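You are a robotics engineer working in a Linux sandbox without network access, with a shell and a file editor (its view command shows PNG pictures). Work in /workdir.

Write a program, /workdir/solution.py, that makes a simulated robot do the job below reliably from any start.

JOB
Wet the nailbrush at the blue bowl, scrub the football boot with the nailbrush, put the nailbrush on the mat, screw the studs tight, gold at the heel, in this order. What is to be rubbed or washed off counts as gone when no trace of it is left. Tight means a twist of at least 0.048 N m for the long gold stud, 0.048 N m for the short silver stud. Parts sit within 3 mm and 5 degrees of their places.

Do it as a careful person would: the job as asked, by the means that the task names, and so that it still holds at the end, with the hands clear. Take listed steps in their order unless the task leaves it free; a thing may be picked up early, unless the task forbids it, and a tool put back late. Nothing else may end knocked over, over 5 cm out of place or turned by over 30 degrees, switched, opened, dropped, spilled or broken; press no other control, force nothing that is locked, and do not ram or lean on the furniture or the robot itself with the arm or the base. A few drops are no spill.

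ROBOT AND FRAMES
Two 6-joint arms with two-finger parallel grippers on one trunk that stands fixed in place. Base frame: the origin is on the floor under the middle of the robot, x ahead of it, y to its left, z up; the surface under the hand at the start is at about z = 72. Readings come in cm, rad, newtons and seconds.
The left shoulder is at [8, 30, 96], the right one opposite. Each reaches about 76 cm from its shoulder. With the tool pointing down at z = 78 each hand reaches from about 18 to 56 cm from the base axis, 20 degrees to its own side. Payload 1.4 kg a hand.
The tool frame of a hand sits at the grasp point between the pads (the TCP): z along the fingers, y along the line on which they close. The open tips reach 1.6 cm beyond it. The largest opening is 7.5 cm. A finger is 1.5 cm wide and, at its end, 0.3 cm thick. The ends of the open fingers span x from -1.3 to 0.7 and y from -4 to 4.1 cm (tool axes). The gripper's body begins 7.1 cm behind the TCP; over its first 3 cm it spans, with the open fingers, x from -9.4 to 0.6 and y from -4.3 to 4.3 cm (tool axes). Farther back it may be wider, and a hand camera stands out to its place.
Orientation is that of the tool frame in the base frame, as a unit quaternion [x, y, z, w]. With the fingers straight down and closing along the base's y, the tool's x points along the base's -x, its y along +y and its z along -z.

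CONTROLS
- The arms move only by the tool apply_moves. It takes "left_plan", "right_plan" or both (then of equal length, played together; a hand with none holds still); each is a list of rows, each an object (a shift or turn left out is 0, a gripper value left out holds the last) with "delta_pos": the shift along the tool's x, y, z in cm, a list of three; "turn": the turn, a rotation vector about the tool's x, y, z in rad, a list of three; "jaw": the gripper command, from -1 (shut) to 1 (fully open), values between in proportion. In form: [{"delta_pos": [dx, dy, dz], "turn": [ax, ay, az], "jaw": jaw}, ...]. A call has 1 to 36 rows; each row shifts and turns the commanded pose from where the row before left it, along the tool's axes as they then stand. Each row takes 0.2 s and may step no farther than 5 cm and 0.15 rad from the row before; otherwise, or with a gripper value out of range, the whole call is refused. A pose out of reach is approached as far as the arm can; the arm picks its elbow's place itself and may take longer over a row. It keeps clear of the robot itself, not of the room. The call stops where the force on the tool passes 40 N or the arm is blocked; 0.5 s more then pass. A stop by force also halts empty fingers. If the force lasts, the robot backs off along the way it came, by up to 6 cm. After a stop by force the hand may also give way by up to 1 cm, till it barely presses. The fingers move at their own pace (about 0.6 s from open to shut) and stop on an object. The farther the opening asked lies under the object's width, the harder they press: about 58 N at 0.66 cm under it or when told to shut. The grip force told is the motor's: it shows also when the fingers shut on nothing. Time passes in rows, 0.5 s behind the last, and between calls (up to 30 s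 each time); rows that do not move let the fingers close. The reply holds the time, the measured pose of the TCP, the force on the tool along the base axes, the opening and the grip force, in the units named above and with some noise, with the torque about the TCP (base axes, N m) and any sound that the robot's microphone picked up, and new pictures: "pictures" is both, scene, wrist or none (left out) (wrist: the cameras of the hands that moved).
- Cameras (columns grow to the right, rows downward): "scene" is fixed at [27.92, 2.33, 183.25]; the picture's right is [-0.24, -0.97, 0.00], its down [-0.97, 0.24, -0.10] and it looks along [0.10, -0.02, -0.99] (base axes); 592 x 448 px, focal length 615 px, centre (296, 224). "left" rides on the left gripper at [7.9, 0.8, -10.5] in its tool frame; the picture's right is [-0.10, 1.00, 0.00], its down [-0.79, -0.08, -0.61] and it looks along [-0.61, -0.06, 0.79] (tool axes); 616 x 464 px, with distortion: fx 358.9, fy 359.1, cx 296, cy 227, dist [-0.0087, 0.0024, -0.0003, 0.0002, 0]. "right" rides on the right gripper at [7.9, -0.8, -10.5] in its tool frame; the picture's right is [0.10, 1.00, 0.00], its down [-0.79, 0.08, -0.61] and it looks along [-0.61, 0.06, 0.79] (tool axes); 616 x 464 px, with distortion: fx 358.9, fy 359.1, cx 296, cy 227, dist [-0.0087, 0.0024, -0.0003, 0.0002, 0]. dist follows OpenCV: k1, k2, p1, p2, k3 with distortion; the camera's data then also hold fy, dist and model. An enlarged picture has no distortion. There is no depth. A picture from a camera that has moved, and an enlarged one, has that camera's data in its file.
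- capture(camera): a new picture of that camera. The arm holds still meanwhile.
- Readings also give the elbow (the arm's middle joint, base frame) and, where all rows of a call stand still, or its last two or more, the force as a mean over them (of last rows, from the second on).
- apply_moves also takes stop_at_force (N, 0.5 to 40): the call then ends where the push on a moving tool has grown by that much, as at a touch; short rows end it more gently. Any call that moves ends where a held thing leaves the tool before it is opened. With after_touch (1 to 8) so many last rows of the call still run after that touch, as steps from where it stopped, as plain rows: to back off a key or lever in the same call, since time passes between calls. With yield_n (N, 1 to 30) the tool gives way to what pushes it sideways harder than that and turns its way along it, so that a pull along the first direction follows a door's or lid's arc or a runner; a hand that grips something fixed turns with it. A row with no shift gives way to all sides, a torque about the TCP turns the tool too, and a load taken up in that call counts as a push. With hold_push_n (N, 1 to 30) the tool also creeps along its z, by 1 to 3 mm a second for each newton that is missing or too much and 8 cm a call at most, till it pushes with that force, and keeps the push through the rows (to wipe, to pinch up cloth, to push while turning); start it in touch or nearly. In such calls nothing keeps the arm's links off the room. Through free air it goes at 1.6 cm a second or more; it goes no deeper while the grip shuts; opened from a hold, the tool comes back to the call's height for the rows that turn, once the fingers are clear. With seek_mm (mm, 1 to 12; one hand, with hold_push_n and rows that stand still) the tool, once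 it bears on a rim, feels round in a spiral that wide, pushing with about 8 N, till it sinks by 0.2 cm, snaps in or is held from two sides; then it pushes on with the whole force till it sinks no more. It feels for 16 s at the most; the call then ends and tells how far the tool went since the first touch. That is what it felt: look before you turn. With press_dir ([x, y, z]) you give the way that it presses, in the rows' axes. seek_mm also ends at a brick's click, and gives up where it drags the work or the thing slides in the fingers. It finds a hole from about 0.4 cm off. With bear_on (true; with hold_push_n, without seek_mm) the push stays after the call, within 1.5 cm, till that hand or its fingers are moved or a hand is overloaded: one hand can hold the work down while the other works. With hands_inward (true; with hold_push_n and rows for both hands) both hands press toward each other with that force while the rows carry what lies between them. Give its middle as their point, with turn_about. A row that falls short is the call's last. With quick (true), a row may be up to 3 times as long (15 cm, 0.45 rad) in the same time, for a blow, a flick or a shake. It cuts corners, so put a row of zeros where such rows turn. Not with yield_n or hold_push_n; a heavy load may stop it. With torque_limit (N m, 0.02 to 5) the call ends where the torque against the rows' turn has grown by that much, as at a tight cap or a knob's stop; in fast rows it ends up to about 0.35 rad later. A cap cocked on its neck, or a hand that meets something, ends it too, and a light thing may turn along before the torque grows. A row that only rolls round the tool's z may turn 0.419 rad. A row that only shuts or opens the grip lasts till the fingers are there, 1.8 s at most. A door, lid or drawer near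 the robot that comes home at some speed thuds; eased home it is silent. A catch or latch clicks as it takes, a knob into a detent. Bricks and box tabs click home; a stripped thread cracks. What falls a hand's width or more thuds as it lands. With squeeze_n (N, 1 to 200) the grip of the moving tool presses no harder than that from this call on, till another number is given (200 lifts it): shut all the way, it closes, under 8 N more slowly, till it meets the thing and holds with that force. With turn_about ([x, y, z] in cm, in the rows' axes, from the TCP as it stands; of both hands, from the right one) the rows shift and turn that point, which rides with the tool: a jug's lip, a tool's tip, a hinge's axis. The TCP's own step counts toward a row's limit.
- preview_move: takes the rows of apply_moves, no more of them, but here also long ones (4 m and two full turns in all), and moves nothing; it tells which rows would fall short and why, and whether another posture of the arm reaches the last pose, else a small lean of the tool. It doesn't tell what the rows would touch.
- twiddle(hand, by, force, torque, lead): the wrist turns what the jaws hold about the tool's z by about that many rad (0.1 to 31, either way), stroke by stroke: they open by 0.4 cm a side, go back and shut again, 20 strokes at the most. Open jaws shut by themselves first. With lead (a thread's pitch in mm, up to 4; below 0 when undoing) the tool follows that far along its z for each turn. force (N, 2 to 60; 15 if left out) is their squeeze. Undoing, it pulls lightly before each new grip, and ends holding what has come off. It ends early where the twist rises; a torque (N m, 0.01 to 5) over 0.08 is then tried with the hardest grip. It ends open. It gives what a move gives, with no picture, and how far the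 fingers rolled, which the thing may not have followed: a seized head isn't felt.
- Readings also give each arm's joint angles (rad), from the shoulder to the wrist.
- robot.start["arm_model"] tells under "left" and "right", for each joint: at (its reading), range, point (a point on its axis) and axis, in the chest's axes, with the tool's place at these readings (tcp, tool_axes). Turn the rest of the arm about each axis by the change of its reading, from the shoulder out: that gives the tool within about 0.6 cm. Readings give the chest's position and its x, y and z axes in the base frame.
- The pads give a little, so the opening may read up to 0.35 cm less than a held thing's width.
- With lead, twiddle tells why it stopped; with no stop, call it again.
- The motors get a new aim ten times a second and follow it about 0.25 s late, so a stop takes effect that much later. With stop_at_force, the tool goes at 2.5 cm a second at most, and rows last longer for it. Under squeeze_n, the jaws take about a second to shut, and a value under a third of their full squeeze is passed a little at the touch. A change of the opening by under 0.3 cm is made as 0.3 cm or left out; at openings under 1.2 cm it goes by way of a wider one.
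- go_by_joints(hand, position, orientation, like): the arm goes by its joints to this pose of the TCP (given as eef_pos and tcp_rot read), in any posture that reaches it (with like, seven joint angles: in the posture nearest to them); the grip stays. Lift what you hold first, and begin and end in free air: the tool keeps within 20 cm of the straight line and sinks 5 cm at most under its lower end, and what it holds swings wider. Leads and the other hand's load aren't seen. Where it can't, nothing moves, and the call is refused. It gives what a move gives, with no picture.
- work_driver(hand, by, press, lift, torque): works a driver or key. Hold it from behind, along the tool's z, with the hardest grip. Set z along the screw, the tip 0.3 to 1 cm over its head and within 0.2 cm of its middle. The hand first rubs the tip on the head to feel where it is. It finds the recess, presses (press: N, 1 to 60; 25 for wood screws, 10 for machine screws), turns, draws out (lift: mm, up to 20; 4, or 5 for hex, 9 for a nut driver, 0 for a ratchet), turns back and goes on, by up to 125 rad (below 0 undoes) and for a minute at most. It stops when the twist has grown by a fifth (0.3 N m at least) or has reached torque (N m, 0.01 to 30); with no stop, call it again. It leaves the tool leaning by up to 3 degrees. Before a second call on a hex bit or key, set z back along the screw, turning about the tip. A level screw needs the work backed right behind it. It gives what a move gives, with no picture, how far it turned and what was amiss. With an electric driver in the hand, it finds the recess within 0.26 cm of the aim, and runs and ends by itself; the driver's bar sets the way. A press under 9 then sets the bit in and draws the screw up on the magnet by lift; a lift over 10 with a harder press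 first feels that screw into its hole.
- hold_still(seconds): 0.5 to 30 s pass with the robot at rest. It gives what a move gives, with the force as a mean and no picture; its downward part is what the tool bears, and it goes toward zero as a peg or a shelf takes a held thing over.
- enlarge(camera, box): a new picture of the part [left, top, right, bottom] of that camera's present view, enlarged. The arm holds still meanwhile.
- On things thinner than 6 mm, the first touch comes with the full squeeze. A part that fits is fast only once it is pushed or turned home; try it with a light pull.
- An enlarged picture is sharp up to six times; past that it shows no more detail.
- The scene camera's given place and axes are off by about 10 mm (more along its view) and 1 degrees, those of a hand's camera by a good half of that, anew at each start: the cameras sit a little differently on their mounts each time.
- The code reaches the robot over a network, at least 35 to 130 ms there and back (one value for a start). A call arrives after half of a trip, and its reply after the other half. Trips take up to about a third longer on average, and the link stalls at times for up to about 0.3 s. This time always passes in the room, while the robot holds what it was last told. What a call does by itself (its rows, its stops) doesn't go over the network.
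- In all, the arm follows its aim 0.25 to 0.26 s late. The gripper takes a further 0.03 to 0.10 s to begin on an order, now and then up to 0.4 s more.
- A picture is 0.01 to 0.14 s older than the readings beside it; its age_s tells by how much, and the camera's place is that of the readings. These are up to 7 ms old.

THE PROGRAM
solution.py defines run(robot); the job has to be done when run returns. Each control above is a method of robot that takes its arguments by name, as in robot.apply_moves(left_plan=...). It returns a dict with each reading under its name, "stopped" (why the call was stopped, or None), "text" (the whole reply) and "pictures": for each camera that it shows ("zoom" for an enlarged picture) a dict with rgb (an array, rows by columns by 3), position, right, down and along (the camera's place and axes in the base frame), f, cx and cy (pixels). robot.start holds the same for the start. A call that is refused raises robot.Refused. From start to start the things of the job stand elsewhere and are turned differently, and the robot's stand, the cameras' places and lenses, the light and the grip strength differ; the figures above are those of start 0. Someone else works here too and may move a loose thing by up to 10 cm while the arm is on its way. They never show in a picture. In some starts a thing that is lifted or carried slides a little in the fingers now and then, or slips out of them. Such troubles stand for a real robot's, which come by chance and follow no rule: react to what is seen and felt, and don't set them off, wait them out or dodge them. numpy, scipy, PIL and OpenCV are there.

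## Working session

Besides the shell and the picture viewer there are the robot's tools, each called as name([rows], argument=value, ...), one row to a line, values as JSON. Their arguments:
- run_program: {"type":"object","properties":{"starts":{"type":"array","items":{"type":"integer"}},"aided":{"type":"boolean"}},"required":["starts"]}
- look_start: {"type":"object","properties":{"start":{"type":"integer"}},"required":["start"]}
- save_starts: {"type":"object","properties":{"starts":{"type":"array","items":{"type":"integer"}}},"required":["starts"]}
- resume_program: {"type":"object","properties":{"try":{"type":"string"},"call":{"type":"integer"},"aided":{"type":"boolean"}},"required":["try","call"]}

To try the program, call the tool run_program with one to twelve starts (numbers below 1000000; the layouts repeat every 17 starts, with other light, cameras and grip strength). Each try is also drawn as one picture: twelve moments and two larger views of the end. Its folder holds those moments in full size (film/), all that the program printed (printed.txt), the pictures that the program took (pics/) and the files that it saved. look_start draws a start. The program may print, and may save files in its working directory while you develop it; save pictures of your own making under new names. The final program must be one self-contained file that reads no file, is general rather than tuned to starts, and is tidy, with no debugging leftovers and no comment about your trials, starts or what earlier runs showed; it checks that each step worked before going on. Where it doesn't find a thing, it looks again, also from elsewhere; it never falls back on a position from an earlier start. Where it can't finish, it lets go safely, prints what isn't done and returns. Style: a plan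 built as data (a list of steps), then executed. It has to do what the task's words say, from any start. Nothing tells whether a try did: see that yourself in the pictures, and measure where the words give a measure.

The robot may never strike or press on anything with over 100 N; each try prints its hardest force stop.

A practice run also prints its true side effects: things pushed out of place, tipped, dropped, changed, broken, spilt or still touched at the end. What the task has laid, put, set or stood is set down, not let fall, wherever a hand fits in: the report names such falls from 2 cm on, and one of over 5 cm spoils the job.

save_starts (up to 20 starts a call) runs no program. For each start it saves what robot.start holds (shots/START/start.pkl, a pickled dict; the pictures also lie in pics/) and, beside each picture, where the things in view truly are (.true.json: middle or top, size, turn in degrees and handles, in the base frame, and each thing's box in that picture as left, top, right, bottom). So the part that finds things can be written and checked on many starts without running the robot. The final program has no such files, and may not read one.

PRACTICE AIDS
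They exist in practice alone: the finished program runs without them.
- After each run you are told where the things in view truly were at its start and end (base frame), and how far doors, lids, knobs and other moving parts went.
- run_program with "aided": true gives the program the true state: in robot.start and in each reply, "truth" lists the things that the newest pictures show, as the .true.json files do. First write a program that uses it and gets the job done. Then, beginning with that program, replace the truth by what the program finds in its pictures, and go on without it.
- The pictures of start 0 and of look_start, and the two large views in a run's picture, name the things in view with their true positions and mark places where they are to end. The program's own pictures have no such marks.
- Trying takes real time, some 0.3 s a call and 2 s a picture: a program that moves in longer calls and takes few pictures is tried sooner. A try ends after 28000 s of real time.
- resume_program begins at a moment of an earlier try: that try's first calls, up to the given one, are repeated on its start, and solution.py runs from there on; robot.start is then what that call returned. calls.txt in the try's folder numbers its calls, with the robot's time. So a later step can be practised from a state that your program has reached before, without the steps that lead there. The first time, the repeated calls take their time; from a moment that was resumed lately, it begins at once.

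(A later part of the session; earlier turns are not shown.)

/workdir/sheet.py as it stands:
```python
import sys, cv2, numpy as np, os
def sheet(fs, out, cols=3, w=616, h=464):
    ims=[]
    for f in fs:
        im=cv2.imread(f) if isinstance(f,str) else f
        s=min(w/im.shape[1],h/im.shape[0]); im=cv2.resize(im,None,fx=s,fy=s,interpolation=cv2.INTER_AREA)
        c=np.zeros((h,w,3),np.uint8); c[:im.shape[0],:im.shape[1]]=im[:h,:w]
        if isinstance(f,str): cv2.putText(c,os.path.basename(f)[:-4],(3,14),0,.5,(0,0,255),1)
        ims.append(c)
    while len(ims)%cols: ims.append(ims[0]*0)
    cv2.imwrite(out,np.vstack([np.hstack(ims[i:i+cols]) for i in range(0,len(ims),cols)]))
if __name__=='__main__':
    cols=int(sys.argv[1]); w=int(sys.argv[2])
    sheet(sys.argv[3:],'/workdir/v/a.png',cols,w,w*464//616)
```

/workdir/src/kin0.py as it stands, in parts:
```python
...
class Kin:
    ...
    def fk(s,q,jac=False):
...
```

run_program(starts=[0,17,11], aided=true)

```text
start 0: the program ran to its end; ended at 100 s after 55 calls; force stops 0; side effects: none; picture: runs/004_start0/film.png
truly, at the start (base frame, cm): nailbrush middle [37.1, -24.2, 74.1], turned 94.0 degrees; blue bowl middle [54.9, -23.9, 74.5], turned -18.0 degrees; football boot middle [50.0, 9.0, 82.0], turned -90.0 degrees; mat top [36.5, -25.0, 72.3], turned -90.0 degrees; long gold stud middle [40.4, 15.7, 74.1], turned -122.0 degrees; long gold stud middle [28.1, 5.3, 72.8], turned 9.0 degrees; short silver stud middle [35.8, 26.9, 73.9], turned 66.0 degrees; short silver stud middle [37.5, 11.5, 74.3], turned -39.0 degrees; short silver stud middle [41.5, 4.5, 73.9], turned 89.0 degrees; short silver stud middle [42.5, -9.2, 73.9], turned 153.0 degrees; iron shoe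 last middle [50.0, 9.0, 79.0], turned -90.0 degrees; small green work board middle [45.0, 9.0, 72.9], turned -90.0 degrees; leaflet middle [80.9, 43.5, 85.3], turned -90.0 degrees
truly, at the end (base frame, cm): nailbrush middle [37.1, -24.2, 74.1], turned 94.0 degrees; blue bowl middle [54.9, -23.9, 74.5], turned -18.0 degrees; football boot middle [50.0, 9.0, 82.0], turned -90.0 degrees; mat top [36.5, -25.0, 72.3], turned -90.0 degrees; long gold stud middle [40.4, 15.7, 74.1], turned -122.0 degrees; long gold stud middle [28.1, 5.3, 72.8], turned 9.0 degrees; short silver stud middle [37.5, 11.5, 74.3], turned -39.0 degrees; short silver stud middle [41.5, 4.5, 73.9], turned 89.0 degrees; short silver stud middle [42.5, -9.2, 73.9], turned 153.0 degrees; iron shoe last middle [50.0, 9.0, 79.0], turned -90.0 degrees; small green work board middle [45.0, 9.0, 72.9], turned -90.0 degrees; leaflet middle [80.9, -1.5, 85.3], turned -90.0 degrees
clock: 2.2
left_eef_pos: [46.36, 14.32, 94.74]
left_tcp_rot: [0.158, 0.956, -0.039, 0.244]
left_contact_force: [4.2, -2.6, 0.2]
left_moment: [0.13, 0.04, -0.03]
left_opening: 7.51
left_grip_force: 0.1
left_joint angles: [0.377, 0.333, 0.0, 1.597, 0.714, 1.597, 0.042]
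left_elbow: [15.89, 26.1, 120.9]
right_eef_pos: [39.74, -30.5, 88.36]
right_tcp_rot: [-0.001, 1.0, -0.007, 0.003]
right_contact_force: [-0.2, -0.4, 0.8]
right_moment: [-0.01, -0.04, 0.01]
right_opening: 7.51
right_grip_force: 0.0
right_joint angles: [-0.007, 0.466, 0.0, 1.635, 1.037, 1.585, -0.009]
right_elbow: [19.8, -30.09, 119.6]
chest position: [-0.01, -0.01, 96.01]
chest axes: [[1.0, 0.0, 0.0], [0.0, 1.0, 0.0001], [0.0, -0.0001, 1.0]]
139.4866988658905

start 17: the program ran to its end; ended at 99 s after 55 calls; force stops 0; side effects: none; picture: runs/004_start17/film.png
truly, at the start (base frame, cm): nailbrush middle [37.1, -24.2, 74.1], turned 94.0 degrees; blue bowl middle [54.9, -23.9, 74.5], turned -18.0 degrees; football boot middle [50.0, 9.0, 82.0], turned -90.0 degrees; mat top [36.5, -25.0, 72.3], turned -90.0 degrees; long gold stud middle [40.4, 15.7, 74.1], turned -122.0 degrees; long gold stud middle [28.1, 5.3, 72.8], turned 9.0 degrees; short silver stud middle [35.8, 26.9, 73.9], turned 66.0 degrees; short silver stud middle [37.5, 11.5, 74.3], turned -39.0 degrees; short silver stud middle [41.5, 4.5, 73.9], turned 89.0 degrees; short silver stud middle [42.5, -9.2, 73.9], turned 153.0 degrees; iron shoe last middle [50.0, 9.0, 79.0], turned -90.0 degrees; small green work board middle [45.0, 9.0, 72.9], turned -90.0 degrees; leaflet middle [80.9, 43.5, 85.3], turned -90.0 degrees
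truly, at the end (base frame, cm): nailbrush middle [37.1, -24.2, 74.1], turned 94.0 degrees; blue bowl middle [54.9, -23.9, 74.5], turned -18.0 degrees; football boot middle [50.0, 9.0, 82.0], turned -90.0 degrees; mat top [36.5, -25.0, 72.3], turned -90.0 degrees; long gold stud middle [40.4, 15.7, 74.1], turned -122.0 degrees; long gold stud middle [28.1, 5.3, 72.8], turned 9.0 degrees; short silver stud middle [35.8, 26.9, 73.9], turned 66.0 degrees; short silver stud middle [41.5, 4.5, 73.9], turned 89.0 degrees; short silver stud middle [42.5, -9.2, 73.9], turned 153.0 degrees; iron shoe last middle [50.0, 9.0, 79.0], turned -90.0 degrees; small green work board middle [45.0, 9.0, 72.9], turned -90.0 degrees; leaflet middle [80.9, -1.5, 85.3], turned -90.0 degrees
clock: 2.2
left_eef_pos: [46.34, 14.06, 94.72]
left_tcp_rot: [0.16, 0.956, -0.043, 0.244]
left_contact_force: [4.9, -2.9, 0.8]
left_moment: [0.12, 0.1, -0.04]
left_opening: 7.49
left_grip_force: 0.1
left_joint angles: [0.379, 0.333, 0.0, 1.599, 0.709, 1.588, 0.042]
left_elbow: [15.91, 26.09, 120.89]
right_eef_pos: [39.76, -30.03, 88.38]
right_tcp_rot: [-0.008, 1.0, -0.007, 0.004]
right_contact_force: [0.3, 1.1, -0.2]
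right_moment: [0.01, 0.07, -0.01]
right_opening: 7.49
right_grip_force: 0.0
right_joint angles: [0.007, 0.464, 0.0, 1.635, 1.035, 1.583, -0.009]
right_elbow: [19.81, -29.91, 119.6]
chest position: [-0.0, -0.01, 96.0]
chest axes: [[1.0, 0.0, 0.0], [0.0, 1.0, 0.0001], [0.0, -0.0001, 1.0]]
128.2677867412567

start 11: the program ran to its end; ended at 100 s after 55 calls; force stops 0; side effects: none; picture: runs/004_start11/film.png
truly, at the start (base frame, cm): nailbrush middle [34.8, -30.1, 74.1], turned 14.0 degrees; blue bowl middle [51.3, -22.0, 74.5], turned 88.0 degrees; football boot middle [50.0, 9.0, 82.0], turned -90.0 degrees; mat top [36.5, -25.0, 72.3], turned -90.0 degrees; long gold stud middle [29.7, 18.5, 72.9], turned 67.0 degrees; long gold stud middle [33.2, 4.1, 74.1], turned -130.0 degrees; short silver stud middle [40.9, 21.5, 73.9], turned -79.0 degrees; short silver stud middle [39.7, 11.8, 73.8], turned 56.0 degrees; short silver stud middle [42.0, -3.5, 73.9], turned 89.0 degrees; short silver stud middle [37.3, -10.4, 73.9], turned 137.0 degrees; iron shoe last middle [50.0, 9.0, 79.0], turned -90.0 degrees; small green work board middle [45.0, 9.0, 72.9], turned -90.0 degrees; leaflet middle [80.9, 43.5, 85.3], turned -90.0 degrees
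truly, at the end (base frame, cm): nailbrush middle [34.8, -30.1, 74.1], turned 14.0 degrees; blue bowl middle [51.3, -22.0, 74.5], turned 88.0 degrees; football boot middle [50.0, 9.0, 82.0], turned -90.0 degrees; mat top [36.5, -25.0, 72.3], turned -90.0 degrees; long gold stud middle [33.2, 4.1, 74.1], turned -130.0 degrees; short silver stud middle [40.9, 21.5, 73.9], turned -79.0 degrees; short silver stud middle [42.0, -3.5, 73.9], turned 89.0 degrees; short silver stud middle [37.3, -10.4, 73.9], turned 137.0 degrees; iron shoe last middle [50.0, 9.0, 79.0], turned -90.0 degrees; small green work board middle [45.0, 9.0, 72.9], turned -90.0 degrees; leaflet middle [80.9, -1.5, 85.3], turned -90.0 degrees
clock: 2.3
left_eef_pos: [46.33, 14.09, 94.63]
left_tcp_rot: [0.16, 0.955, -0.042, 0.244]
left_contact_force: [5.3, -3.7, 0.5]
left_moment: [0.08, 0.07, -0.02]
left_opening: 7.51
left_grip_force: 0.0
left_joint angles: [0.379, 0.333, 0.0, 1.6, 0.707, 1.592, 0.042]
left_elbow: [15.88, 26.0, 120.9]
right_eef_pos: [39.18, -29.9, 88.46]
right_tcp_rot: [-0.01, 1.0, -0.004, -0.008]
right_contact_force: [-0.1, 0.3, -0.4]
right_moment: [0.01, -0.03, 0.02]
right_opening: 7.51
right_grip_force: 0.1
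right_joint angles: [0.009, 0.463, 0.0, 1.637, 1.058, 1.581, -0.01]
right_elbow: [19.8, -29.9, 119.6]
chest position: [-0.01, -0.02, 95.98]
chest axes: [[1.0, 0.0, 0.0], [0.0, 1.0, 0.0001], [0.0, -0.0001, 1.0]]
131.06530356407166
```

```bash
cd /workdir; ls runs; for d in $(ls -d runs/* | tail -3); do tail -1 $d/printed.txt; done
```

```text
002_start0
003_start0
004_start0
004_start11
004_start17
139.4866988658905
131.06530356407166
128.2677867412567
```

```bash
cd /workdir && cat > /tmp/a.py <<'EOF'
import sys; sys.path.insert(0,'/workdir/src')
from kin0 import *
np.set_printoptions(linewidth=200,suppress=True,precision=1)
def ikp(K,p,R,q):
    for i in range(10):
        pp,RR,J,_=K.fk(q,True)
        q=q+np.linalg.solve(J,np.r_[p-pp,Rot.from_matrix(R@RR.T).as_rotvec()])
    return q
for st in (0,11):
    log=pickle.load(open(f'runs/004_start{st}/log.pkl','rb'))
    d=pickle.load(open(f'shots/{st}/start.pkl','rb'))
    K=Kin(d['arm_model']['left'],np.array(d['chest position']))
    q00=None
    for tag,h,p,R,r in log[1:(55 if st==0 else 31)]:
        q=np.array(r['left_joint angles'])[K.idx]
        qc=ikp(K,p,R,q)
        if q00 is None:q00=qc
        pp,RR,J,_=K.fk(q,True)
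        F=np.array(r.get('left_mean force',r['left_contact_force']));M=np.array(r['left_moment'])
        J=J.copy();J[:3]/=100
        tau=J.T@np.r_[F,M]
        print(tag[:4],'%5.1f'%r['clock'],'c',np.round((qc-q00)*1000).astype(int) if tag!='view' else '','e',np.round((qc-q)*1000).astype(int),'tau',np.array2string(-tau,precision=2),'fk',np.array2string(pp-r['left_eef_pos'],precision=2))
EOF
python3 /tmp/a.py
```

```text
jump   2.2 c [0 0 0 0 0 0] e [ -4 -26  20 -95  15  19] tau [-0.42  0.06  1.25  1.06  0.07  0.03] fk [-0.04 -0.02  0.  ]
stil   3.9 c [0 0 0 0 0 0] e [ -4 -23  15 -16  12  10] tau [-0.24  0.57  1.84  1.33  0.13  0.  ] fk [-0.03 -0.02 -0.03]
stil   5.5 c [0 0 0 0 0 0] e [ -4 -21  13 -16  12  10] tau [-0.19  0.57  1.81  1.27  0.07  0.03] fk [-0.06 -0.01 -0.  ]
stil   7.1 c [0 0 0 0 0 0] e [ -4 -21  13 -15  12  10] tau [-0.13  0.43  1.61  1.17  0.09  0.03] fk [-0.03 -0.03  0.01]
ramp   8.3 c [ 8  7  8 20 20 20] e [  2 -14  19   4  16  16] tau [ 0.08  0.44  1.27  0.92 -0.03  0.07] fk [-0.02  0.02  0.05]
ramp   9.6 c [15 15 15 40 40 40] e [ 6 -6 14 18 10 14] tau [0.03 0.58 1.45 1.02 0.05 0.05] fk [0.03 0.03 0.05]
ramp  10.8 c [23 22 23 60 60 60] e [ 7 -1 13 16 14 16] tau [ 0.21  0.73  1.24  0.79 -0.05  0.07] fk [-0.02  0.   -0.06]
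ramp  12.0 c [30 30 30 80 80 80] e [ 7  7 10 13 11 10] tau [ 0.14  0.58  0.78  0.43 -0.05  0.08] fk [-0.04  0.04  0.  ]
ramp  13.2 c [30 30 30 80 80 80] e [ 5  7 10 13 11  8] tau [ 0.21  0.46  0.5   0.24 -0.05  0.06] fk [-0.05 -0.04  0.02]
ramp  14.4 c [23 22 23 60 60 60] e [  0  -1   3  -7  -7 -10] tau [ 0.09  0.02 -0.15 -0.13 -0.04  0.05] fk [-0.06  0.    0.  ]
ramp  15.7 c [15 15 15 40 40 40] e [ -3  -8  -5 -15 -13 -11] tau [-0.11 -0.16  0.03  0.06  0.01 -0.06] fk [-0.02  0.04 -0.05]
ramp  16.9 c [ 8  7  8 20 20 20] e [ -8 -14 -12 -19 -14 -15] tau [-0.3  -0.55 -0.52 -0.21  0.08 -0.1 ] fk [-0.03  0.05  0.02]
ramp  18.1 c [0 0 0 0 0 0] e [-11 -21 -15 -22 -15 -12] tau [-0.24 -1.13 -1.14 -0.48  0.08 -0.13] fk [-0.02  0.03 -0.02]
ramp  19.3 c [ -7  -8  -7 -20 -20 -20] e [ -9 -26 -20 -15 -15 -13] tau [-0.33 -1.03 -0.86 -0.3   0.11 -0.08] fk [ 0.01  0.   -0.02]
ramp  20.6 c [-15 -15 -15 -40 -40 -40] e [ -7 -24 -18 -18 -11 -10] tau [-0.3  -1.07 -1.01 -0.41  0.05 -0.07] fk [ 0.01  0.02 -0.01]
ramp  21.8 c [-22 -23 -22 -60 -60 -60] e [ -7 -21 -21 -15 -12 -13] tau [-0.29 -1.06 -0.91 -0.34  0.08 -0.06] fk [ 0.02 -0.02  0.01]
ramp  23.0 c [-30 -30 -30 -80 -80 -80] e [-10 -27 -15 -23 -18 -12] tau [-0.41 -1.2  -1.1  -0.47  0.13 -0.12] fk [0.   0.02 0.01]
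ramp  24.3 c [-30 -30 -30 -80 -80 -80] e [-10 -27 -15 -23 -16 -10] tau [-0.23 -1.   -0.88 -0.33  0.04 -0.11] fk [-0.03 -0.   -0.02]
ramp  25.5 c [-22 -23 -22 -60 -60 -60] e [ -2 -18  -7  -3   2   8] tau [-0.1  -0.26  0.35  0.43  0.02  0.03] fk [-0.01  0.03  0.03]
ramp  26.7 c [-15 -15 -15 -40 -40 -40] e [  2 -12   0  12  13  14] tau [-0.11 -0.17  0.27  0.37  0.06  0.03] fk [ 0.01  0.04 -0.05]
ramp  27.9 c [ -7  -8  -7 -20 -20 -20] e [ 6 -5  8 16 14 13] tau [ 0.32  0.12  0.36  0.32 -0.07  0.08] fk [-0.02 -0.03 -0.04]
ramp  29.2 c [0 0 0 0 0 0] e [ 5  3 11 17 10  9] tau [ 0.26  0.68  1.03  0.62 -0.07  0.08] fk [-0.04  0.01 -0.07]
ramp  30.4 c [ 8  7  8 20 20 20] e [ 7 10 11 21 11 11] tau [ 0.37  0.77  1.01  0.56 -0.12  0.08] fk [-0.01  0.01  0.01]
ramp  31.6 c [15 15 15 40 40 40] e [ 8 18 11 22 15 14] tau [ 0.4   0.89  0.95  0.46 -0.15  0.05] fk [ 0.03 -0.03  0.04]
ramp  32.8 c [17 16 17 44 44 44] e [ 3 18 13 15  7  9] tau [ 0.21  0.57  0.36  0.07 -0.09  0.11] fk [-0.02 -0.01  0.04]
ramp  34.1 c [18 18 18 48 48 48] e [ 4 18 12 13 11 13] tau [ 0.19  0.45  0.22  0.01 -0.04  0.06] fk [-0.02 -0.    0.02]
ramp  35.3 c [20 19 20 52 52 52] e [ 6 19  9 17 11  8] tau [ 0.33  0.82  0.83  0.35 -0.09  0.08] fk [0.02 0.01 0.05]
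ramp  36.5 c [21 21 21 56 56 56] e [ 5 21 10 19 10 12] tau [ 0.23  0.52  0.37  0.1  -0.06  0.07] fk [-0.   -0.02  0.07]
ramp  37.7 c [23 22 23 60 60 60] e [ 7 20 10 19 14 16] tau [ 0.3   0.67  0.57  0.21 -0.08  0.05] fk [ 0.02 -0.02 -0.01]
ramp  39.0 c [24 24 24 64 64 64] e [ 6 17 11 15  7 12] tau [ 0.36  0.51  0.29  0.06 -0.11  0.1 ] fk [0.02 0.03 0.04]
view  41.2 c  e [  5  28 -33  22  10  12] tau [ 0.42 -1.2  -2.31 -1.8  -0.12  0.34] fk [-0.01 -0.02 -0.02]
view  44.0 c  e [ -8  18 -15  10 -14 -15] tau [-0.16 -1.1  -2.15 -1.77  0.05 -0.21] fk [ 0.02  0.03 -0.02]
view  47.2 c  e [  4  25 -25  17  19  11] tau [ 0.49 -0.94 -2.16 -1.6   0.    0.33] fk [-0.02 -0.04  0.  ]
view  50.8 c  e [ -5  22 -25  18 -10 -16] tau [-0.24 -0.89 -2.04 -1.45  0.01 -0.21] fk [ 0.   -0.   -0.01]
view  53.4 c  e [  6  27 -29  20  11  10] tau [ 0.17 -1.18 -2.27 -1.87 -0.06  0.2 ] fk [-0.02 -0.   -0.02]
view  56.1 c  e [ -9 -18  10 -13 -14 -15] tau [ 0.    0.37  1.51  1.01 -0.06  0.04] fk [-0.06 -0.05 -0.02]
view  57.7 c  e [  3  22 -25  18  10  12] tau [ 0.03 -0.62 -1.65 -1.12 -0.01 -0.04] fk [-0.01  0.    0.03]
view  60.7 c  e [  3  28 -27  16   8  11] tau [ 0.32 -1.2  -2.32 -1.82 -0.08  0.35] fk [0.   0.04 0.02]
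view  62.6 c  e [ -3  23 -20  11 -12 -18] tau [-0.05 -1.4  -2.22 -2.05 -0.05  0.15] fk [-0.02  0.02 -0.  ]
view  65.4 c  e [ -6 -22  17 -16 -15 -16] tau [ 0.08  0.53  1.69  1.22 -0.05  0.07] fk [ 0.04 -0.01  0.04]
view  68.8 c  e [  4  27 -30  21  11  10] tau [ 0.02 -1.25 -2.04 -1.71 -0.02  0.34] fk [-0.01  0.   -0.04]
view  70.9 c  e [ -5  45 -58  33  -8 -17] tau [-0.12 -1.45 -2.31 -2.11 -0.05  0.12] fk [-0.01  0.   -0.01]
view  73.7 c  e [ -5 -28  11 -11  -7 -15] tau [-0.31  1.08  2.2   2.01  0.05  0.1 ] fk [ 0.    0.06 -0.05]
view  77.1 c  e [  7   7 -24  21  20  12] tau [ 0.25 -0.54 -0.77 -0.41  0.03  0.08] fk [-0.03  0.02 -0.03]
view  79.0 c  e [ -1  29 -34  24  -5 -12] tau [ 0.02 -0.97 -2.1  -1.6  -0.01  0.25] fk [ 0.   -0.01 -0.03]
view  82.2 c  e [ -9 -18   1  15 -14 -17] tau [-0.14  0.21  1.14  1.06  0.04 -0.01] fk [-0.04 -0.03  0.01]
view  84.6 c  e [  6 -17  10 -14  12  13] tau [-0.12  0.56  1.78  1.2   0.05 -0.03] fk [0.03 0.01 0.04]
view  86.4 c  e [ -6  25 -30  20  -7  12] tau [ 0.02 -0.91 -2.02 -1.43 -0.06  0.2 ] fk [-0.03  0.03  0.01]
view  88.4 c  e [ -2  34 -35  23  -8  16] tau [-0.04 -1.42 -2.24 -1.98 -0.09  0.34] fk [-0.02  0.04  0.02]
view  91.9 c  e [ -8  -8 -22  14 -10 -11] tau [-0.31  1.02  2.23  2.12  0.07  0.1 ] fk [-0.02 -0.01 -0.02]
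view  93.5 c  e [ -5   5 -40  25 -10 -10] tau [ 0.01 -1.05 -1.1  -0.68 -0.   -0.16] fk [-0.02 -0.05 -0.02]
view  94.9 c  e [ 10 -12  -4  -5   0  13] tau [ 0.33  0.8   1.94  1.8  -0.24  0.27] fk [0.   0.02 0.  ]
view  96.5 c  e [  6 -20   2 -10 -13  12] tau [ 0.19  0.59  1.88  1.62 -0.18  0.24] fk [ 0.01  0.01 -0.02]
view  99.6 c  e [ -4  36 -41  26  10  16] tau [-0.47 -1.24 -2.16 -1.92  0.06  0.27] fk [-0.   -0.01 -0.  ]
jump   2.3 c [0 0 0 0 0 0] e [ -6 -26  17 -88  20  18] tau [-0.67  0.19  1.72  1.4   0.22 -0.04] fk [0.01 0.01 0.05]
stil   3.9 c [0 0 0 0 0 0] e [ -6 -23  15 -16  13   9] tau [-0.15  0.61  1.9   1.34  0.07  0.04] fk [ 0.   -0.06  0.  ]
stil   5.5 c [0 0 0 0 0 0] e [ -6 -23  13 -16  13   9] tau [-0.21  0.52  1.78  1.3   0.1   0.01] fk [-0.05 -0.05 -0.07]
stil   7.2 c [0 0 0 0 0 0] e [ -6 -23  13 -16  13   9] tau [-0.18  0.5   1.68  1.21  0.1  -0.  ] fk [-0.04 -0.07 -0.06]
ramp   8.4 c [ 8  7  8 20 20 20] e [  0 -16  -4   4  14  10] tau [ 0.11  0.28  1.54  1.21 -0.02  0.03] fk [0. 0. 0.]
ramp   9.6 c [15 15 15 40 40 40] e [ 4 -8  2 24 10  9] tau [ 0.16  0.27  1.13  0.89 -0.03  0.07] fk [-0.    0.   -0.01]
ramp  10.8 c [23 22 23 60 60 60] e [ 2 -3  5 18  9 12] tau [ 0.11  0.74  1.56  1.05 -0.04  0.05] fk [-0.01  0.01 -0.07]
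ramp  12.1 c [30 30 30 80 80 80] e [ 5  5  1 20 10 11] tau [ 0.26  0.64  1.11  0.68 -0.1   0.09] fk [-0.02  0.03 -0.07]
ramp  13.3 c [30 30 30 80 80 80] e [ 3  5  1 20 10 11] tau [ 0.23  0.52  0.87  0.55 -0.11  0.08] fk [-0.03 -0.06 -0.05]
ramp  14.6 c [23 22 23 60 60 60] e [-1 -3 -7  0 -7 -7] tau [-0.15  0.07  0.29  0.18  0.04 -0.05] fk [-0.02  0.01 -0.04]
ramp  15.8 c [15 15 15 40 40 40] e [ -5  -8 -14 -15 -15 -13] tau [ 0.04 -0.46 -0.65 -0.39 -0.04 -0.05] fk [-0.02  0.01 -0.05]
ramp  17.0 c [ 8  7  8 20 20 20] e [ -9 -16 -18 -14 -10 -11] tau [-0.24 -0.8  -0.91 -0.42  0.07 -0.02] fk [-0.   -0.05 -0.02]
ramp  18.3 c [0 0 0 0 0 0] e [ -7 -21 -10 -22 -13 -13] tau [-0.14 -1.01 -0.9  -0.33  0.03 -0.05] fk [-0.03  0.06  0.  ]
ramp  19.5 c [ -7  -8  -7 -20 -20 -20] e [-10 -20 -18 -19 -17 -14] tau [-0.1  -0.71 -0.3   0.05  0.01 -0.04] fk [-0.03 -0.04 -0.03]
ramp  20.8 c [-15 -15 -15 -40 -40 -40] e [ -7 -19 -21 -14 -11 -13] tau [-0.2  -0.98 -0.71 -0.19  0.04 -0.05] fk [-0.04 -0.02  0.  ]
ramp  22.0 c [-22 -23 -22 -60 -60 -60] e [ -4 -20 -27 -10 -12 -10] tau [-0.07 -0.96 -0.76 -0.24  0.   -0.06] fk [ 0.03  0.01 -0.02]
ramp  23.3 c [-30 -30 -30 -80 -80 -80] e [ -6 -23 -24 -16 -14 -13] tau [-0.38 -1.26 -1.03 -0.37  0.12 -0.1 ] fk [ 0.   -0.01 -0.06]
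ramp  24.5 c [-30 -30 -30 -80 -80 -80] e [ -6 -21 -22 -16 -11 -10] tau [-0.37 -1.09 -0.84 -0.28  0.1  -0.08] fk [ 0.01 -0.07  0.01]
ramp  25.8 c [-22 -23 -22 -60 -60 -60] e [  1 -14 -17   4   7   9] tau [-0.02 -0.65 -0.47 -0.1  -0.    0.03] fk [-0.03  0.   -0.05]
ramp  27.0 c [-15 -15 -15 -40 -40 -40] e [ 2 -6 -7 19  5  6] tau [ 0.3  -0.28  0.17  0.32 -0.11  0.07] fk [ 0.01 -0.03  0.05]
ramp  28.2 c [ -7  -8  -7 -20 -20 -20] e [ 4 -1 -2 21 12  7] tau [ 0.29  0.09  0.3   0.28 -0.09  0.07] fk [-0.02 -0.04 -0.04]
ramp  29.4 c [0 0 0 0 0 0] e [ 6  7  6 19 12 13] tau [ 0.2   0.26  0.33  0.19 -0.06  0.06] fk [0.01 0.   0.  ]
ramp  30.8 c [ 8  7  8 20 20 20] e [ 3 12 13 12 12 14] tau [ 0.33  0.59  0.61  0.3  -0.08  0.06] fk [-0.   -0.01 -0.01]
ramp  32.0 c [15 15 15 40 40 40] e [ 6 20 16 17 11 11] tau [ 0.13  0.79  0.74  0.32 -0.03  0.08] fk [-0.03  0.   -0.02]
ramp  33.3 c [17 16 17 44 44 44] e [ 7 18 17 19 15 13] tau [ 0.12  0.87  0.75  0.27 -0.05  0.07] fk [ 0.01 -0.02  0.05]
ramp  34.5 c [18 18 18 48 48 48] e [ 7 18 17 13 16  9] tau [ 0.16  0.57  0.44  0.13 -0.05  0.06] fk [-0.01  0.01 -0.05]
ramp  35.7 c [20 19 20 52 52 52] e [ 5 17  9 15 11 11] tau [ 0.37  0.64  0.43  0.09 -0.13  0.08] fk [ 0.01 -0.    0.01]
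ramp  37.0 c [21 21 21 56 56 56] e [ 7 16 11 12 12 10] tau [ 0.55  0.48  0.02 -0.2  -0.18  0.05] fk [-0.   -0.01  0.01]
ramp  38.2 c [23 22 23 60 60 60] e [ 8 17  9 14 14 12] tau [ 0.18  0.69  0.72  0.28 -0.05  0.04] fk [-0.02  0.    0.01]
ramp  39.5 c [24 24 24 64 64 64] e [ 8 19 11 13 13  7] tau [ 0.28  0.8   0.47  0.04 -0.11  0.1 ] fk [-0.02 -0.06  0.06]
```

```bash
cd /workdir && fs=($(ls runs/004_start0/pics/*_left.png)); python3 sheet.py 3 616 ${fs[1]} ${fs[28]} ${fs[31]} runs/004_start17/pics/$(basename ${fs[33]}) runs/004_start11/pics/$(basename ${fs[36]}) runs/004_start11/pics/$(basename ${fs[40]})
```

```text
(no output)
```

View /workdir/v/a.png

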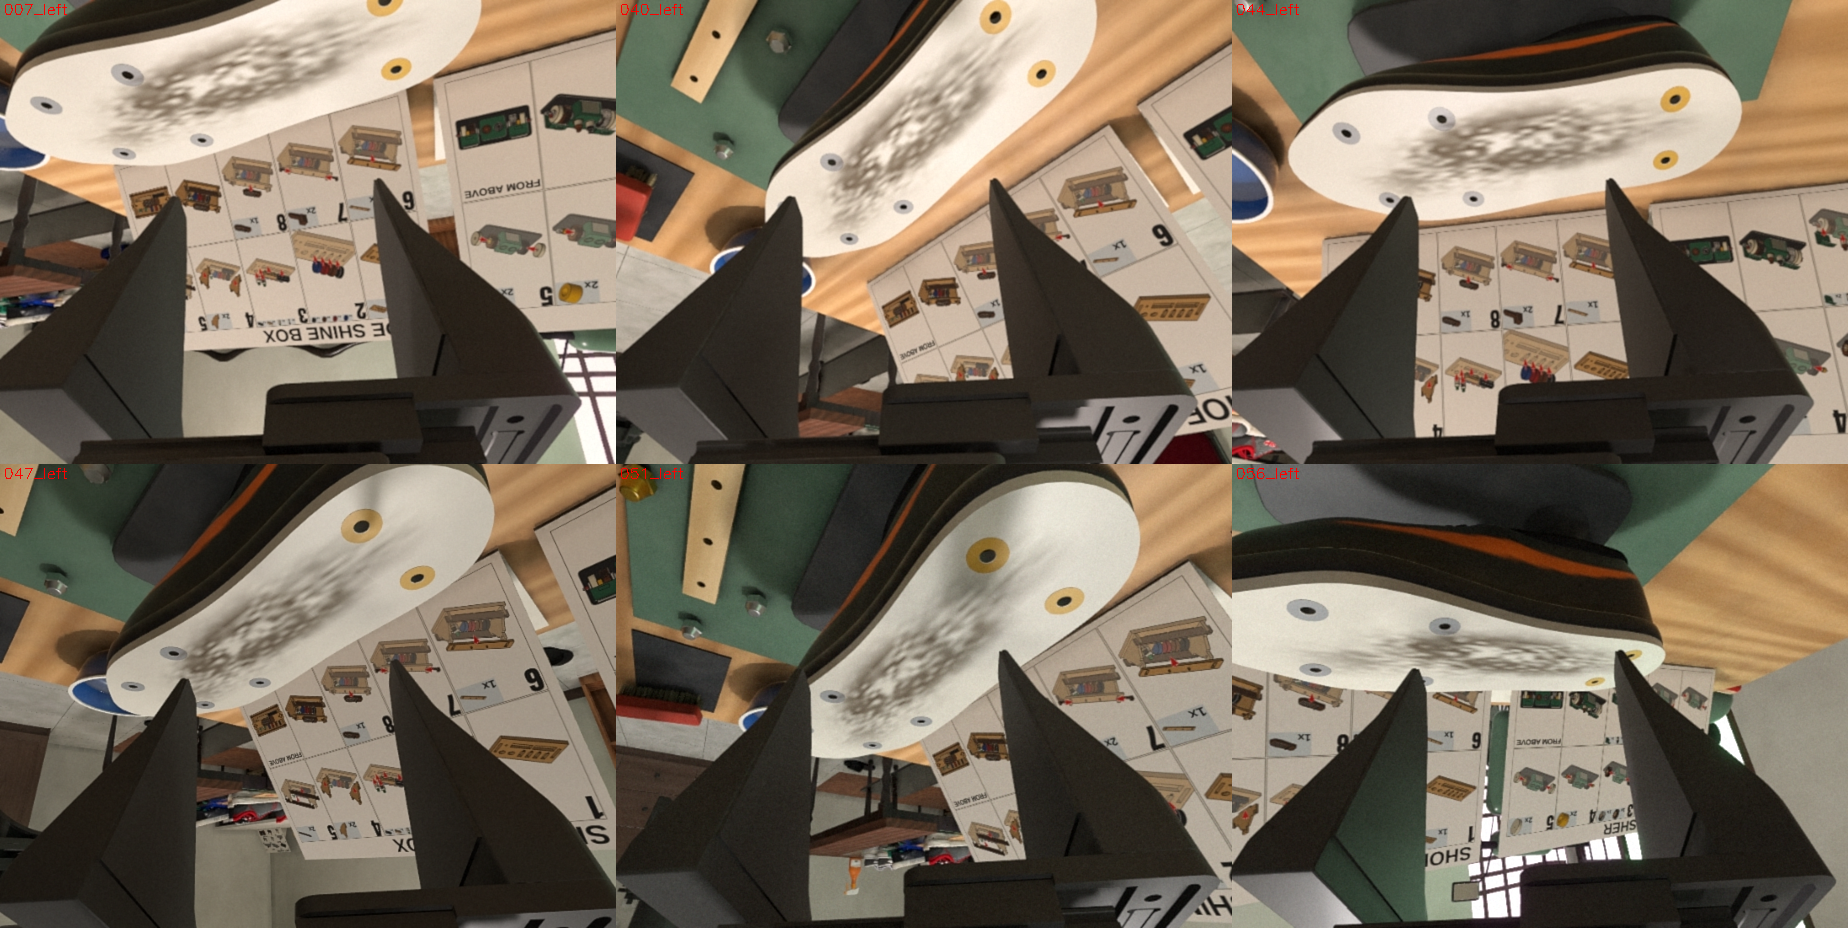

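```bash
cd /workdir && cat > /tmp/det.py <<'EOF'
import sys; sys.path.insert(0,'/workdir/src')
from kin0 import *
import cv2
from scipy.optimize import least_squares
def holes(rgb):
    g=cv2.GaussianBlur(rgb.astype(np.float32),(0,0),.6)
    v=g.max(2); lo=g.min(2)
    white=cv2.morphologyEx(v,cv2.MORPH_CLOSE,cv2.getStructuringElement(cv2.MORPH_ELLIPSE,(25,25)))
    m=((v<0.45*white)&(white>150)).astype(np.uint8)
    n,lab,st,ce=cv2.connectedComponentsWithStats(m)
    out=[]
    for i in range(1,n):
        x,y,w,h,a=st[i]
        if a<4 or a>400 or x<5 or y<5 or x+w>v.shape[1]-5 or y+h>v.shape[0]-5: continue
        sl=np.s_[y-4:y+h+4,x-4:x+w+4]
        b=(lab[sl]==i).astype(np.uint8)
        d2=cv2.dilate(b,np.ones((5,5)));d3=cv2.dilate(b,np.ones((7,7)))
        ring=v[sl][(d3>0)&(d2==0)]
        if ring.min()<120 or ring.std()>22: continue
        wgt=np.clip((np.median(ring)*.9-v[sl])/(np.median(ring)*.9*.55),0,1)*d2
        yy,xx=np.mgrid[sl]
        out.append(((wgt*xx).sum()/wgt.sum(),(wgt*yy).sum()/wgt.sum(),a))
    return np.array(out).reshape(-1,3)
def undist(c,uv):
    K=np.array([[c['f'],0,c['cx']],[0,c.get('fy',c['f']),c['cy']],[0,0,1]])
    return cv2.undistortPoints(np.array(uv,float).reshape(-1,1,2),K,np.array(c.get('dist',np.zeros(5)),float)).reshape(-1,2)
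M=np.array([[53.4,17.22],[49.32,17.22],[54.73,4.8],[48.44,4.84],[53.93,-.9],[48.44,-.83]])+[-1.4,1.3]
M=np.c_[M,np.full(6,86.4)]
def camR(c): 
    R=np.array([c['right'],c['down'],c['along']]).T; u,_,vt=np.linalg.svd(R); return u@vt
def proj(Rc,pc,P):
    d=(P-pc)@Rc; return d[:,:2]/d[:,2:]
def match(c,xy):
    best=None
    Rc=camR(c);pc=c['position']
    rays=np.c_[xy,np.ones(len(xy))]
    pr=proj(Rc,pc,M)
    import itertools
    for i,j in itertools.permutations(range(6),2):
        if i>j: continue
        for a,b in itertools.permutations(range(len(xy)),2):
            z0=pr[:,0]+1j*pr[:,1];z1=xy[:,0]+1j*xy[:,1]
            s=(z1[a]-z1[b])/(z0[i]-z0[j])
            if abs(s-1)>.2: continue
            z=z1[a]+s*(z0-z0[i])
            if abs((z-z0).mean())>.25: continue
            D=abs(z[:,None]-z1[None]); k=D.argmin(1); e=D.min(1)
            sc=np.minimum(e,.04).sum()
            if best is None or sc<best[0]: best=(sc,k,e<.04)
    return best
if __name__=='__main__':
    obs=[]
    for st in (0,17,11):
        log=pickle.load(open(f'runs/004_start{st}/log.pkl','rb'))
        for n,(tag,h,p,R,r) in enumerate(log):
            if 'left' not in r['pictures']: continue
            c=r['pictures']['left']; H=holes(c['rgb'])
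            if len(H)<4: continue
            xy=undist(c,H[:,:2]); b=match(c,xy)
            if b is None or b[2].sum()<5: continue
            ids=np.nonzero(b[2])[0]
            c={k:v for k,v in c.items() if k!='rgb'}
            obs.append(dict(st=st,n=n,tag=tag,c=c,ids=ids,xy=xy[b[1][ids]],r={k:v for k,v in r.items() if k!='pictures'},pc=p,Rc=R))
    print(len(obs))
    def pose(o,M):
        f=lambda x:(proj(Rot.from_rotvec(x[:3]).as_matrix()@camR(o['c']),o['c']['position']+x[3:],M[o['ids']])-o['xy']).ravel()*360
        s=least_squares(f,o.get('x',np.zeros(6)));o['x']=s.x;o['res']=s.fun;return s.fun
    for o in obs: pose(o,M)
    obs=[o for o in obs if np.abs(o['res']).max()<4]
    V=[o for o in obs if o['tag']=='view']
    def mk(x):
        m=M.copy(); m[1:5,:2]+=x.reshape(4,2); return m
    s=least_squares(lambda x:np.concatenate([pose(o,mk(x)) for o in V]),np.zeros(8),diff_step=None,x_scale=1,loss='soft_l1',f_scale=.3,max_nfev=8)
    M2=mk(s.x);print(np.round(M2,3),np.std(s.fun))
    np.set_printoptions(linewidth=200,suppress=True,precision=2)
    for o in obs:
        pose(o,M2)
    for o in obs:
        if o['st']==0: print(o['st'],o['n'],o['tag'],len(o['ids']),np.degrees(o['x'][:3]),o['x'][3:],'%.2f'%np.std(o['res']))
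    pickle.dump((obs,M2),open('/tmp/obs.pkl','wb'))
EOF
python3 /tmp/det.py
```

```text
113
[[52.    18.52  86.4  ]
 [47.927 18.529 86.4  ]
 [53.308  6.105 86.4  ]
 [47.06   6.138 86.4  ]
 [52.502  0.447 86.4  ]
 [47.04   0.47  86.4  ]] 0.05058853779809732
0 5 ramp 5 [-0.95  0.13  0.97] [ 0.45  0.32 -0.23] 0.02
0 6 ramp 6 [-0.96  0.01  1.21] [ 0.49  0.37 -0.22] 0.07
0 7 ramp 6 [-0.92 -0.07  1.28] [ 0.49  0.42 -0.2 ] 0.05
0 8 ramp 6 [-0.96 -0.18  1.25] [ 0.48  0.44 -0.23] 0.05
0 9 ramp 6 [-0.96 -0.15  1.28] [ 0.46  0.43 -0.23] 0.05
0 10 ramp 6 [-0.91 -0.14  1.34] [ 0.43  0.41 -0.25] 0.04
0 11 ramp 6 [-0.89  0.01  1.12] [ 0.42  0.29 -0.23] 0.08
0 12 ramp 6 [-0.79 -0.01  1.09] [ 0.35  0.24 -0.26] 0.06
0 13 ramp 6 [-0.78  0.1   1.05] [ 0.36  0.24 -0.24] 0.08
0 14 ramp 6 [-0.76  0.14  1.06] [ 0.37  0.19 -0.25] 0.05
0 15 ramp 5 [-0.81  0.22  0.99] [ 0.36  0.22 -0.24] 0.01
0 16 ramp 5 [-0.8   0.28  0.96] [ 0.37  0.19 -0.22] 0.09
0 22 ramp 5 [-1.01  0.09  1.05] [ 0.48  0.41 -0.17] 0.05
0 23 ramp 5 [-1.01  0.02  1.14] [ 0.49  0.42 -0.18] 0.05
0 24 ramp 5 [-1.08  0.02  1.08] [ 0.51  0.45 -0.18] 0.02
0 25 ramp 6 [-1.01 -0.07  1.19] [ 0.46  0.42 -0.19] 0.06
0 26 ramp 6 [-0.99 -0.11  1.21] [ 0.47  0.41 -0.19] 0.06
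0 27 ramp 6 [-0.99 -0.16  1.22] [ 0.45  0.43 -0.21] 0.06
0 28 ramp 6 [-1.01 -0.15  1.21] [ 0.45  0.42 -0.18] 0.06
0 29 ramp 6 [-0.98 -0.19  1.24] [ 0.45  0.42 -0.19] 0.07
0 30 ramp 6 [-0.98 -0.15  1.27] [ 0.45  0.41 -0.21] 0.06
0 31 view 6 [-0.97 -0.48  1.34] [ 0.21  0.72 -0.35] 0.04
0 32 view 5 [-0.03 -0.25  1.46] [ 0.43 -0.07 -0.39] 0.02
0 33 view 5 [-1.21 -0.84  1.14] [ 0.07  0.77 -0.33] 0.03
0 34 view 5 [0.06 0.03 1.37] [ 0.44 -0.25 -0.22] 0.03
0 35 view 6 [-0.54 -0.33  1.57] [ 0.36  0.47 -0.45] 0.07
0 37 view 6 [-0.33  0.24  1.34] [ 0.53  0.1  -0.14] 0.12
0 38 view 5 [-0.97 -0.59  1.36] [ 0.15  0.73 -0.43] 0.04
0 40 view 5 [-0.01  0.39  1.29] [ 0.5  -0.17 -0.2 ] 0.06
0 41 view 5 [-0.8  -0.56  1.52] [ 0.05  0.74 -0.42] 0.04
0 42 view 6 [-0.33 -0.56  1.45] [ 0.17  0.39 -0.54] 0.04
0 43 view 5 [ 0.28 -0.15  1.43] [ 0.45 -0.19 -0.46] 0.04
0 44 view 5 [-1.15 -0.73  1.11] [ 0.07  0.78 -0.27] 0.04
0 45 view 5 [-0.84 -0.85  1.27] [-0.05  0.55 -0.4 ] 0.04
0 46 view 5 [-0.05 -0.1   1.44] [ 0.49 -0.12 -0.39] 0.08
0 47 view 5 [-0.88 -0.14  1.16] [ 0.41  0.55 -0.33] 0.04
0 48 view 5 [-0.84 -0.43  1.04] [ 0.22  0.53 -0.3 ] 0.03
0 49 view 5 [-0.76 -0.55  1.14] [-0.05  0.65 -0.4 ] 0.08
0 51 view 5 [ 0.24 -0.15  1.44] [ 0.46 -0.27 -0.5 ] 0.05
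0 52 view 6 [ 0.36 -0.11  1.69] [ 0.54 -0.09 -0.43] 0.05
0 53 view 5 [ 0.25 -0.01  1.66] [ 0.55  0.05 -0.37] 0.03
0 54 view 5 [-0.55 -0.53  1.26] [ 0.07  0.43 -0.52] 0.03
```

```bash
cd /workdir && cat > /tmp/fit.py <<'EOF'
import sys; sys.path.insert(0,'/workdir/src'); sys.path.insert(0,'/tmp')
from det import *
np.set_printoptions(linewidth=200,suppress=True,precision=2)
obs,M2=pickle.load(open('/tmp/obs.pkl','rb'))
d=pickle.load(open('shots/0/start.pkl','rb'))
K=Kin(d['arm_model']['left'],np.array(d['chest position']))
def ikp(K,p,R,q):
    for i in range(5):
        pp,RR,J,_=K.fk(q,True)
        q=q+np.linalg.solve(J,np.r_[p-pp,Rot.from_matrix(R@RR.T).as_rotvec()])
    return q
c=d['pictures']['left'];R0=Rot.from_quat(d['left_tcp_rot']).as_matrix()
Rs=[];ps=[]
for o in obs:
    R=Rot.from_quat(o['r']['left_tcp_rot']).as_matrix()
    Rs.append(R.T@camR(o['c']));ps.append(R.T@(o['c']['position']-o['r']['left_eef_pos']))
Rm=Rot.from_matrix(Rs).mean().as_matrix();pm=np.mean(ps,0);print(np.array2string(Rm,precision=4),np.array2string(pm,precision=3),np.std(ps,0))
for o in obs:
    q=np.array(o['r']['left_joint angles'])[K.idx]
    o['q']=ikp(K,np.array(o['r']['left_eef_pos']),camR(o['c'])@Rm.T,q)
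    o['e']=ikp(K,o['pc'],o['Rc'],q)-o['q']
    p,R,J,P=K.fk(o['q'],True)
    # gravity torque from point masses
    ms=[(0.5*(P[1]+P[2]),1.2,1),(0.5*(P[2]+P[3]),1.0,2),(P[4],.7,3),(p+R@[-4,0,-10],.7,5)]
    o['g']=np.array([sum(m*9.8*np.cross(x-P[j],[0,0,-1])@J[3:,j]/100 for x,m,k in ms if k>=j) for j in range(6)])
    o['Rt']=Rot.from_rotvec(o['x'][:3]).as_matrix()@camR(o['c']);o['pt']=o['c']['position']+o['x'][3:]
for st in (0,17,11):
  O=[o for o in obs if o['st']==st]
  for name,use in [('off',(0,0)),('off+sag',(1,0)),('off+lash',(0,1)),('all',(1,1))]:
    def res(x,raw=False):
        out=[]
        for o in O:
            q=o['q']+x[:6]+use[0]*x[12:18]*o['g']-use[1]*x[18:24]*np.clip(o['e']/np.array([.004,.015,.012,.012,.008,.008]),-1,1)
            p,R=K.fk(q)
            pc=p+R@(pm+x[6:9]);Rc=R@Rm@Rot.from_rotvec(x[9:12]).as_matrix()
            dr=Rot.from_matrix(o['Rt']@Rc.T).as_rotvec()
            dp=o['pt']+x[24:27]-pc+np.cross(dr,p-pc)
            out.append(np.r_[dp,dr*20])
        if raw: return np.array(out)
        return np.r_[np.ravel(out)/.1,x[:6]/.03,x[6:9]/.6,x[9:12]/.01,x[12:18]/.01,x[18:24]/.01,x[24:27]/[.3,.3,.1]]
    s=least_squares(res,np.zeros(27));x=s.x;r=res(x,True)
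    print(st,name,'mm',r[:,:3].std(0)*10,'deg',np.degrees(r[:,3:].std(0)/20),'off',np.degrees(x[:6]),'cam',x[6:9],np.degrees(x[9:12]),'W',x[24:27])
    if use[0] and use[1]: print('    sag',np.degrees(x[12:18]),'lash',np.degrees(x[18:24]))
EOF
python3 /tmp/fit.py
```

```text
[[-0.0974 -0.7874 -0.6087]
 [ 0.9952 -0.0772 -0.0594]
 [-0.0002 -0.6116  0.7911]] [  7.958   0.772 -10.576] [0.02 0.04 0.02]
0 off mm [0.6  0.93 0.53] deg [0.1  0.1  0.12] off [ 0.28 -0.46  0.78 -0.98  0.34  1.36] cam [-0.51  0.71  0.46] [ 0.43 -0.01 -0.4 ] W [ 0.25 -0.16  0.  ]
0 off+sag mm [0.57 0.9  0.5 ] deg [0.11 0.1  0.12] off [ 0.3  -1.49  0.52 -0.87  0.33  1.38] cam [-0.44  0.73  0.63] [ 0.4   0.01 -0.38] W [ 0.11 -0.11  0.02]
0 off+lash mm [0.28 0.34 0.29] deg [0.07 0.08 0.1 ] off [ 0.24 -0.21  0.58 -0.95  0.31  1.34] cam [-0.5   0.71  0.34] [ 0.35 -0.01 -0.38] W [ 0.29 -0.14  0.04]
0 all mm [0.24 0.35 0.27] deg [0.08 0.07 0.1 ] off [ 0.25 -0.68  0.26 -0.88  0.31  1.35] cam [-0.47  0.71  0.44] [ 0.32  0.   -0.37] W [ 0.23 -0.13  0.04]
    sag [-0.    0.03  0.06  0.17  0.22 -0.  ] lash [0.17 0.06 0.04 0.03 0.12 0.09]
17 off mm [0.5  0.91 0.47] deg [0.08 0.09 0.12] off [ 0.33 -0.4   0.74 -1.    0.26  1.32] cam [-0.1   0.15  1.19] [0.18 0.43 0.1 ] W [ 0.21 -0.19  0.01]
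17 off+sag mm [0.49 0.89 0.46] deg [0.09 0.08 0.12] off [ 0.33 -1.14  0.28 -0.91  0.23  1.33] cam [-0.05  0.16  1.34] [0.16 0.45 0.11] W [ 0.13 -0.15  0.02]
17 off+lash mm [0.2  0.25 0.22] deg [0.06 0.08 0.08] off [ 0.3  -0.26  0.7  -1.02  0.21  1.31] cam [-0.16  0.12  1.13] [0.12 0.44 0.13] W [ 0.27 -0.2   0.04]
17 all mm [0.17 0.26 0.2 ] deg [0.06 0.07 0.08] off [ 0.3  -0.52 -0.11 -0.93  0.19  1.31] cam [-0.14  0.12  1.2 ] [0.11 0.46 0.14] W [ 0.26 -0.2   0.03]
    sag [-0.    0.02  0.14  0.05  0.14 -0.  ] lash [0.16 0.06 0.03 0.03 0.09 0.06]
11 off mm [0.76 0.96 0.98] deg [0.08 0.16 0.08] off [-0.02 -0.09  0.76  4.01  0.04 -1.29] cam [-0.25  0.33  0.82] [0.01 0.15 0.21] W [-1.66 -0.07  0.03]
11 off+sag mm [0.69 1.   0.9 ] deg [0.11 0.13 0.08] off [ 0.03  0.66 -1.89  4.13 -0.02 -1.24] cam [-0.3   0.3   0.84] [-0.01  0.21  0.26] W [-1.45 -0.24 -0.01]
11 off+lash mm [0.55 0.6  0.37] deg [0.07 0.13 0.07] off [-0.01  0.3   0.37  4.11 -0.02 -1.27] cam [-0.22  0.31  0.75] [-0.07  0.21  0.26] W [-1.59 -0.12  0.03]
11 all mm [0.49 0.67 0.3 ] deg [0.08 0.1  0.07] off [ 0.02  0.79 -1.45  4.16 -0.05 -1.25] cam [-0.25  0.29  0.77] [-0.08  0.24  0.28] W [-1.46 -0.22 -0.  ]
    sag [-0.   -0.02  0.26  0.02 -0.12  0.  ] lash [0.16 0.12 0.02 0.02 0.08 0.09]
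```

```bash
cd /workdir && cat >> /tmp/fit.py <<'EOF'
print('-----')
for o in obs:
    if o['st']==11 and o['tag']=='view': print(o['n'],len(o['ids']),np.degrees(o['x'][:3]),o['x'][3:],'%.2f'%np.std(o['res']),np.degrees(o['q']).round())
EOF
python3 /tmp/fit.py | sed -n '/-----/,$p'; python3 - <<'EOF'
import json
for s in (0,11):
    print([t for t in json.load(open(f'/workdir/shots/{s}/pics/000_scene.true.json'))['things'] if 'boot' in t['name'] or 'last' in t['name']])
EOF
```

```text
-----
31 5 [ 3.11  4.25 -1.19] [ 0.84  1.54 -0.39] 0.05 [ 31.  38.  63.  66. 102.  47.]
32 5 [ 2.26  3.74 -1.35] [ 1.22  0.77 -0.3 ] 0.07 [ 23.  38.  56.  74.  87. -19.]
33 5 [ 4.09  4.02 -1.06] [ 0.79  1.95 -0.64] 0.04 [ 42.  31.  76.  62. 119.  69.]
34 5 [ 2.    3.66 -1.12] [ 1.21  0.46 -0.56] 0.05 [ 20.  27.  80.  54.  76. -37.]
35 6 [ 2.46  4.13 -1.17] [ 1.04  1.27 -0.2 ] 0.08 [25. 40. 56. 72. 93. 19.]
37 5 [ 1.98  3.76 -0.88] [ 1.13  0.73 -0.54] 0.02 [ 18.  23.  92.  39.  79. -22.]
38 5 [ 3.35  4.22 -1.23] [ 0.79  1.64 -0.44] 0.05 [ 35.  36.  62.  71. 105.  57.]
41 5 [ 2.71  4.16 -1.21] [ 0.73  1.5  -0.53] 0.03 [31. 45. 47. 82. 99. 65.]
42 6 [ 2.63  3.56 -1.33] [ 0.68  1.19 -0.49] 0.04 [26. 51. 38. 79. 93. 31.]
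43 6 [ 2.43  3.77 -1.4 ] [ 1.19  0.7  -0.4 ] 0.05 [ 26.  47.  49.  78.  87. -26.]
46 5 [ 2.06  3.76 -1.24] [ 1.19  0.58 -0.52] 0.04 [ 20.  26.  80.  59.  83. -24.]
47 5 [ 3.59  3.93 -1.19] [ 1.1   1.64 -0.57] 0.05 [ 34.  16.  99.  40. 104.  28.]
52 6 [ 1.93  3.72 -1.2 ] [ 1.32  0.77 -0.49] 0.05 [ 22.  43.  50.  81.  86. -36.]
[{'name': 'football boot', 'centre': [50.0, 9.0, 82.0], 'size': [27.0, 10.3, 8.9], 'yaw': -90.0, 'tilt': 0, 'foot_top_z': [77.5, 86.4], 'box': [148, 113, 312, 194]}, {'name': 'iron shoe last', 'centre': [50.0, 9.0, 79.0], 'size': [25.0, 11.0, 12.2], 'yaw': -90.0, 'tilt': 0, 'foot_top_z': [72.9, 85.1], 'box': [173, 156, 309, 209]}]
[{'name': 'football boot', 'centre': [50.0, 9.0, 82.0], 'size': [27.0, 10.3, 8.9], 'yaw': -90.0, 'tilt': 0, 'foot_top_z': [77.5, 86.4], 'box': [260, 293, 428, 362]}, {'name': 'iron shoe last', 'centre': [50.0, 9.0, 79.0], 'size': [25.0, 11.0, 12.2], 'yaw': -90.0, 'tilt': 0, 'foot_top_z': [72.9, 85.1], 'box': [269, 346, 412, 387]}]
```

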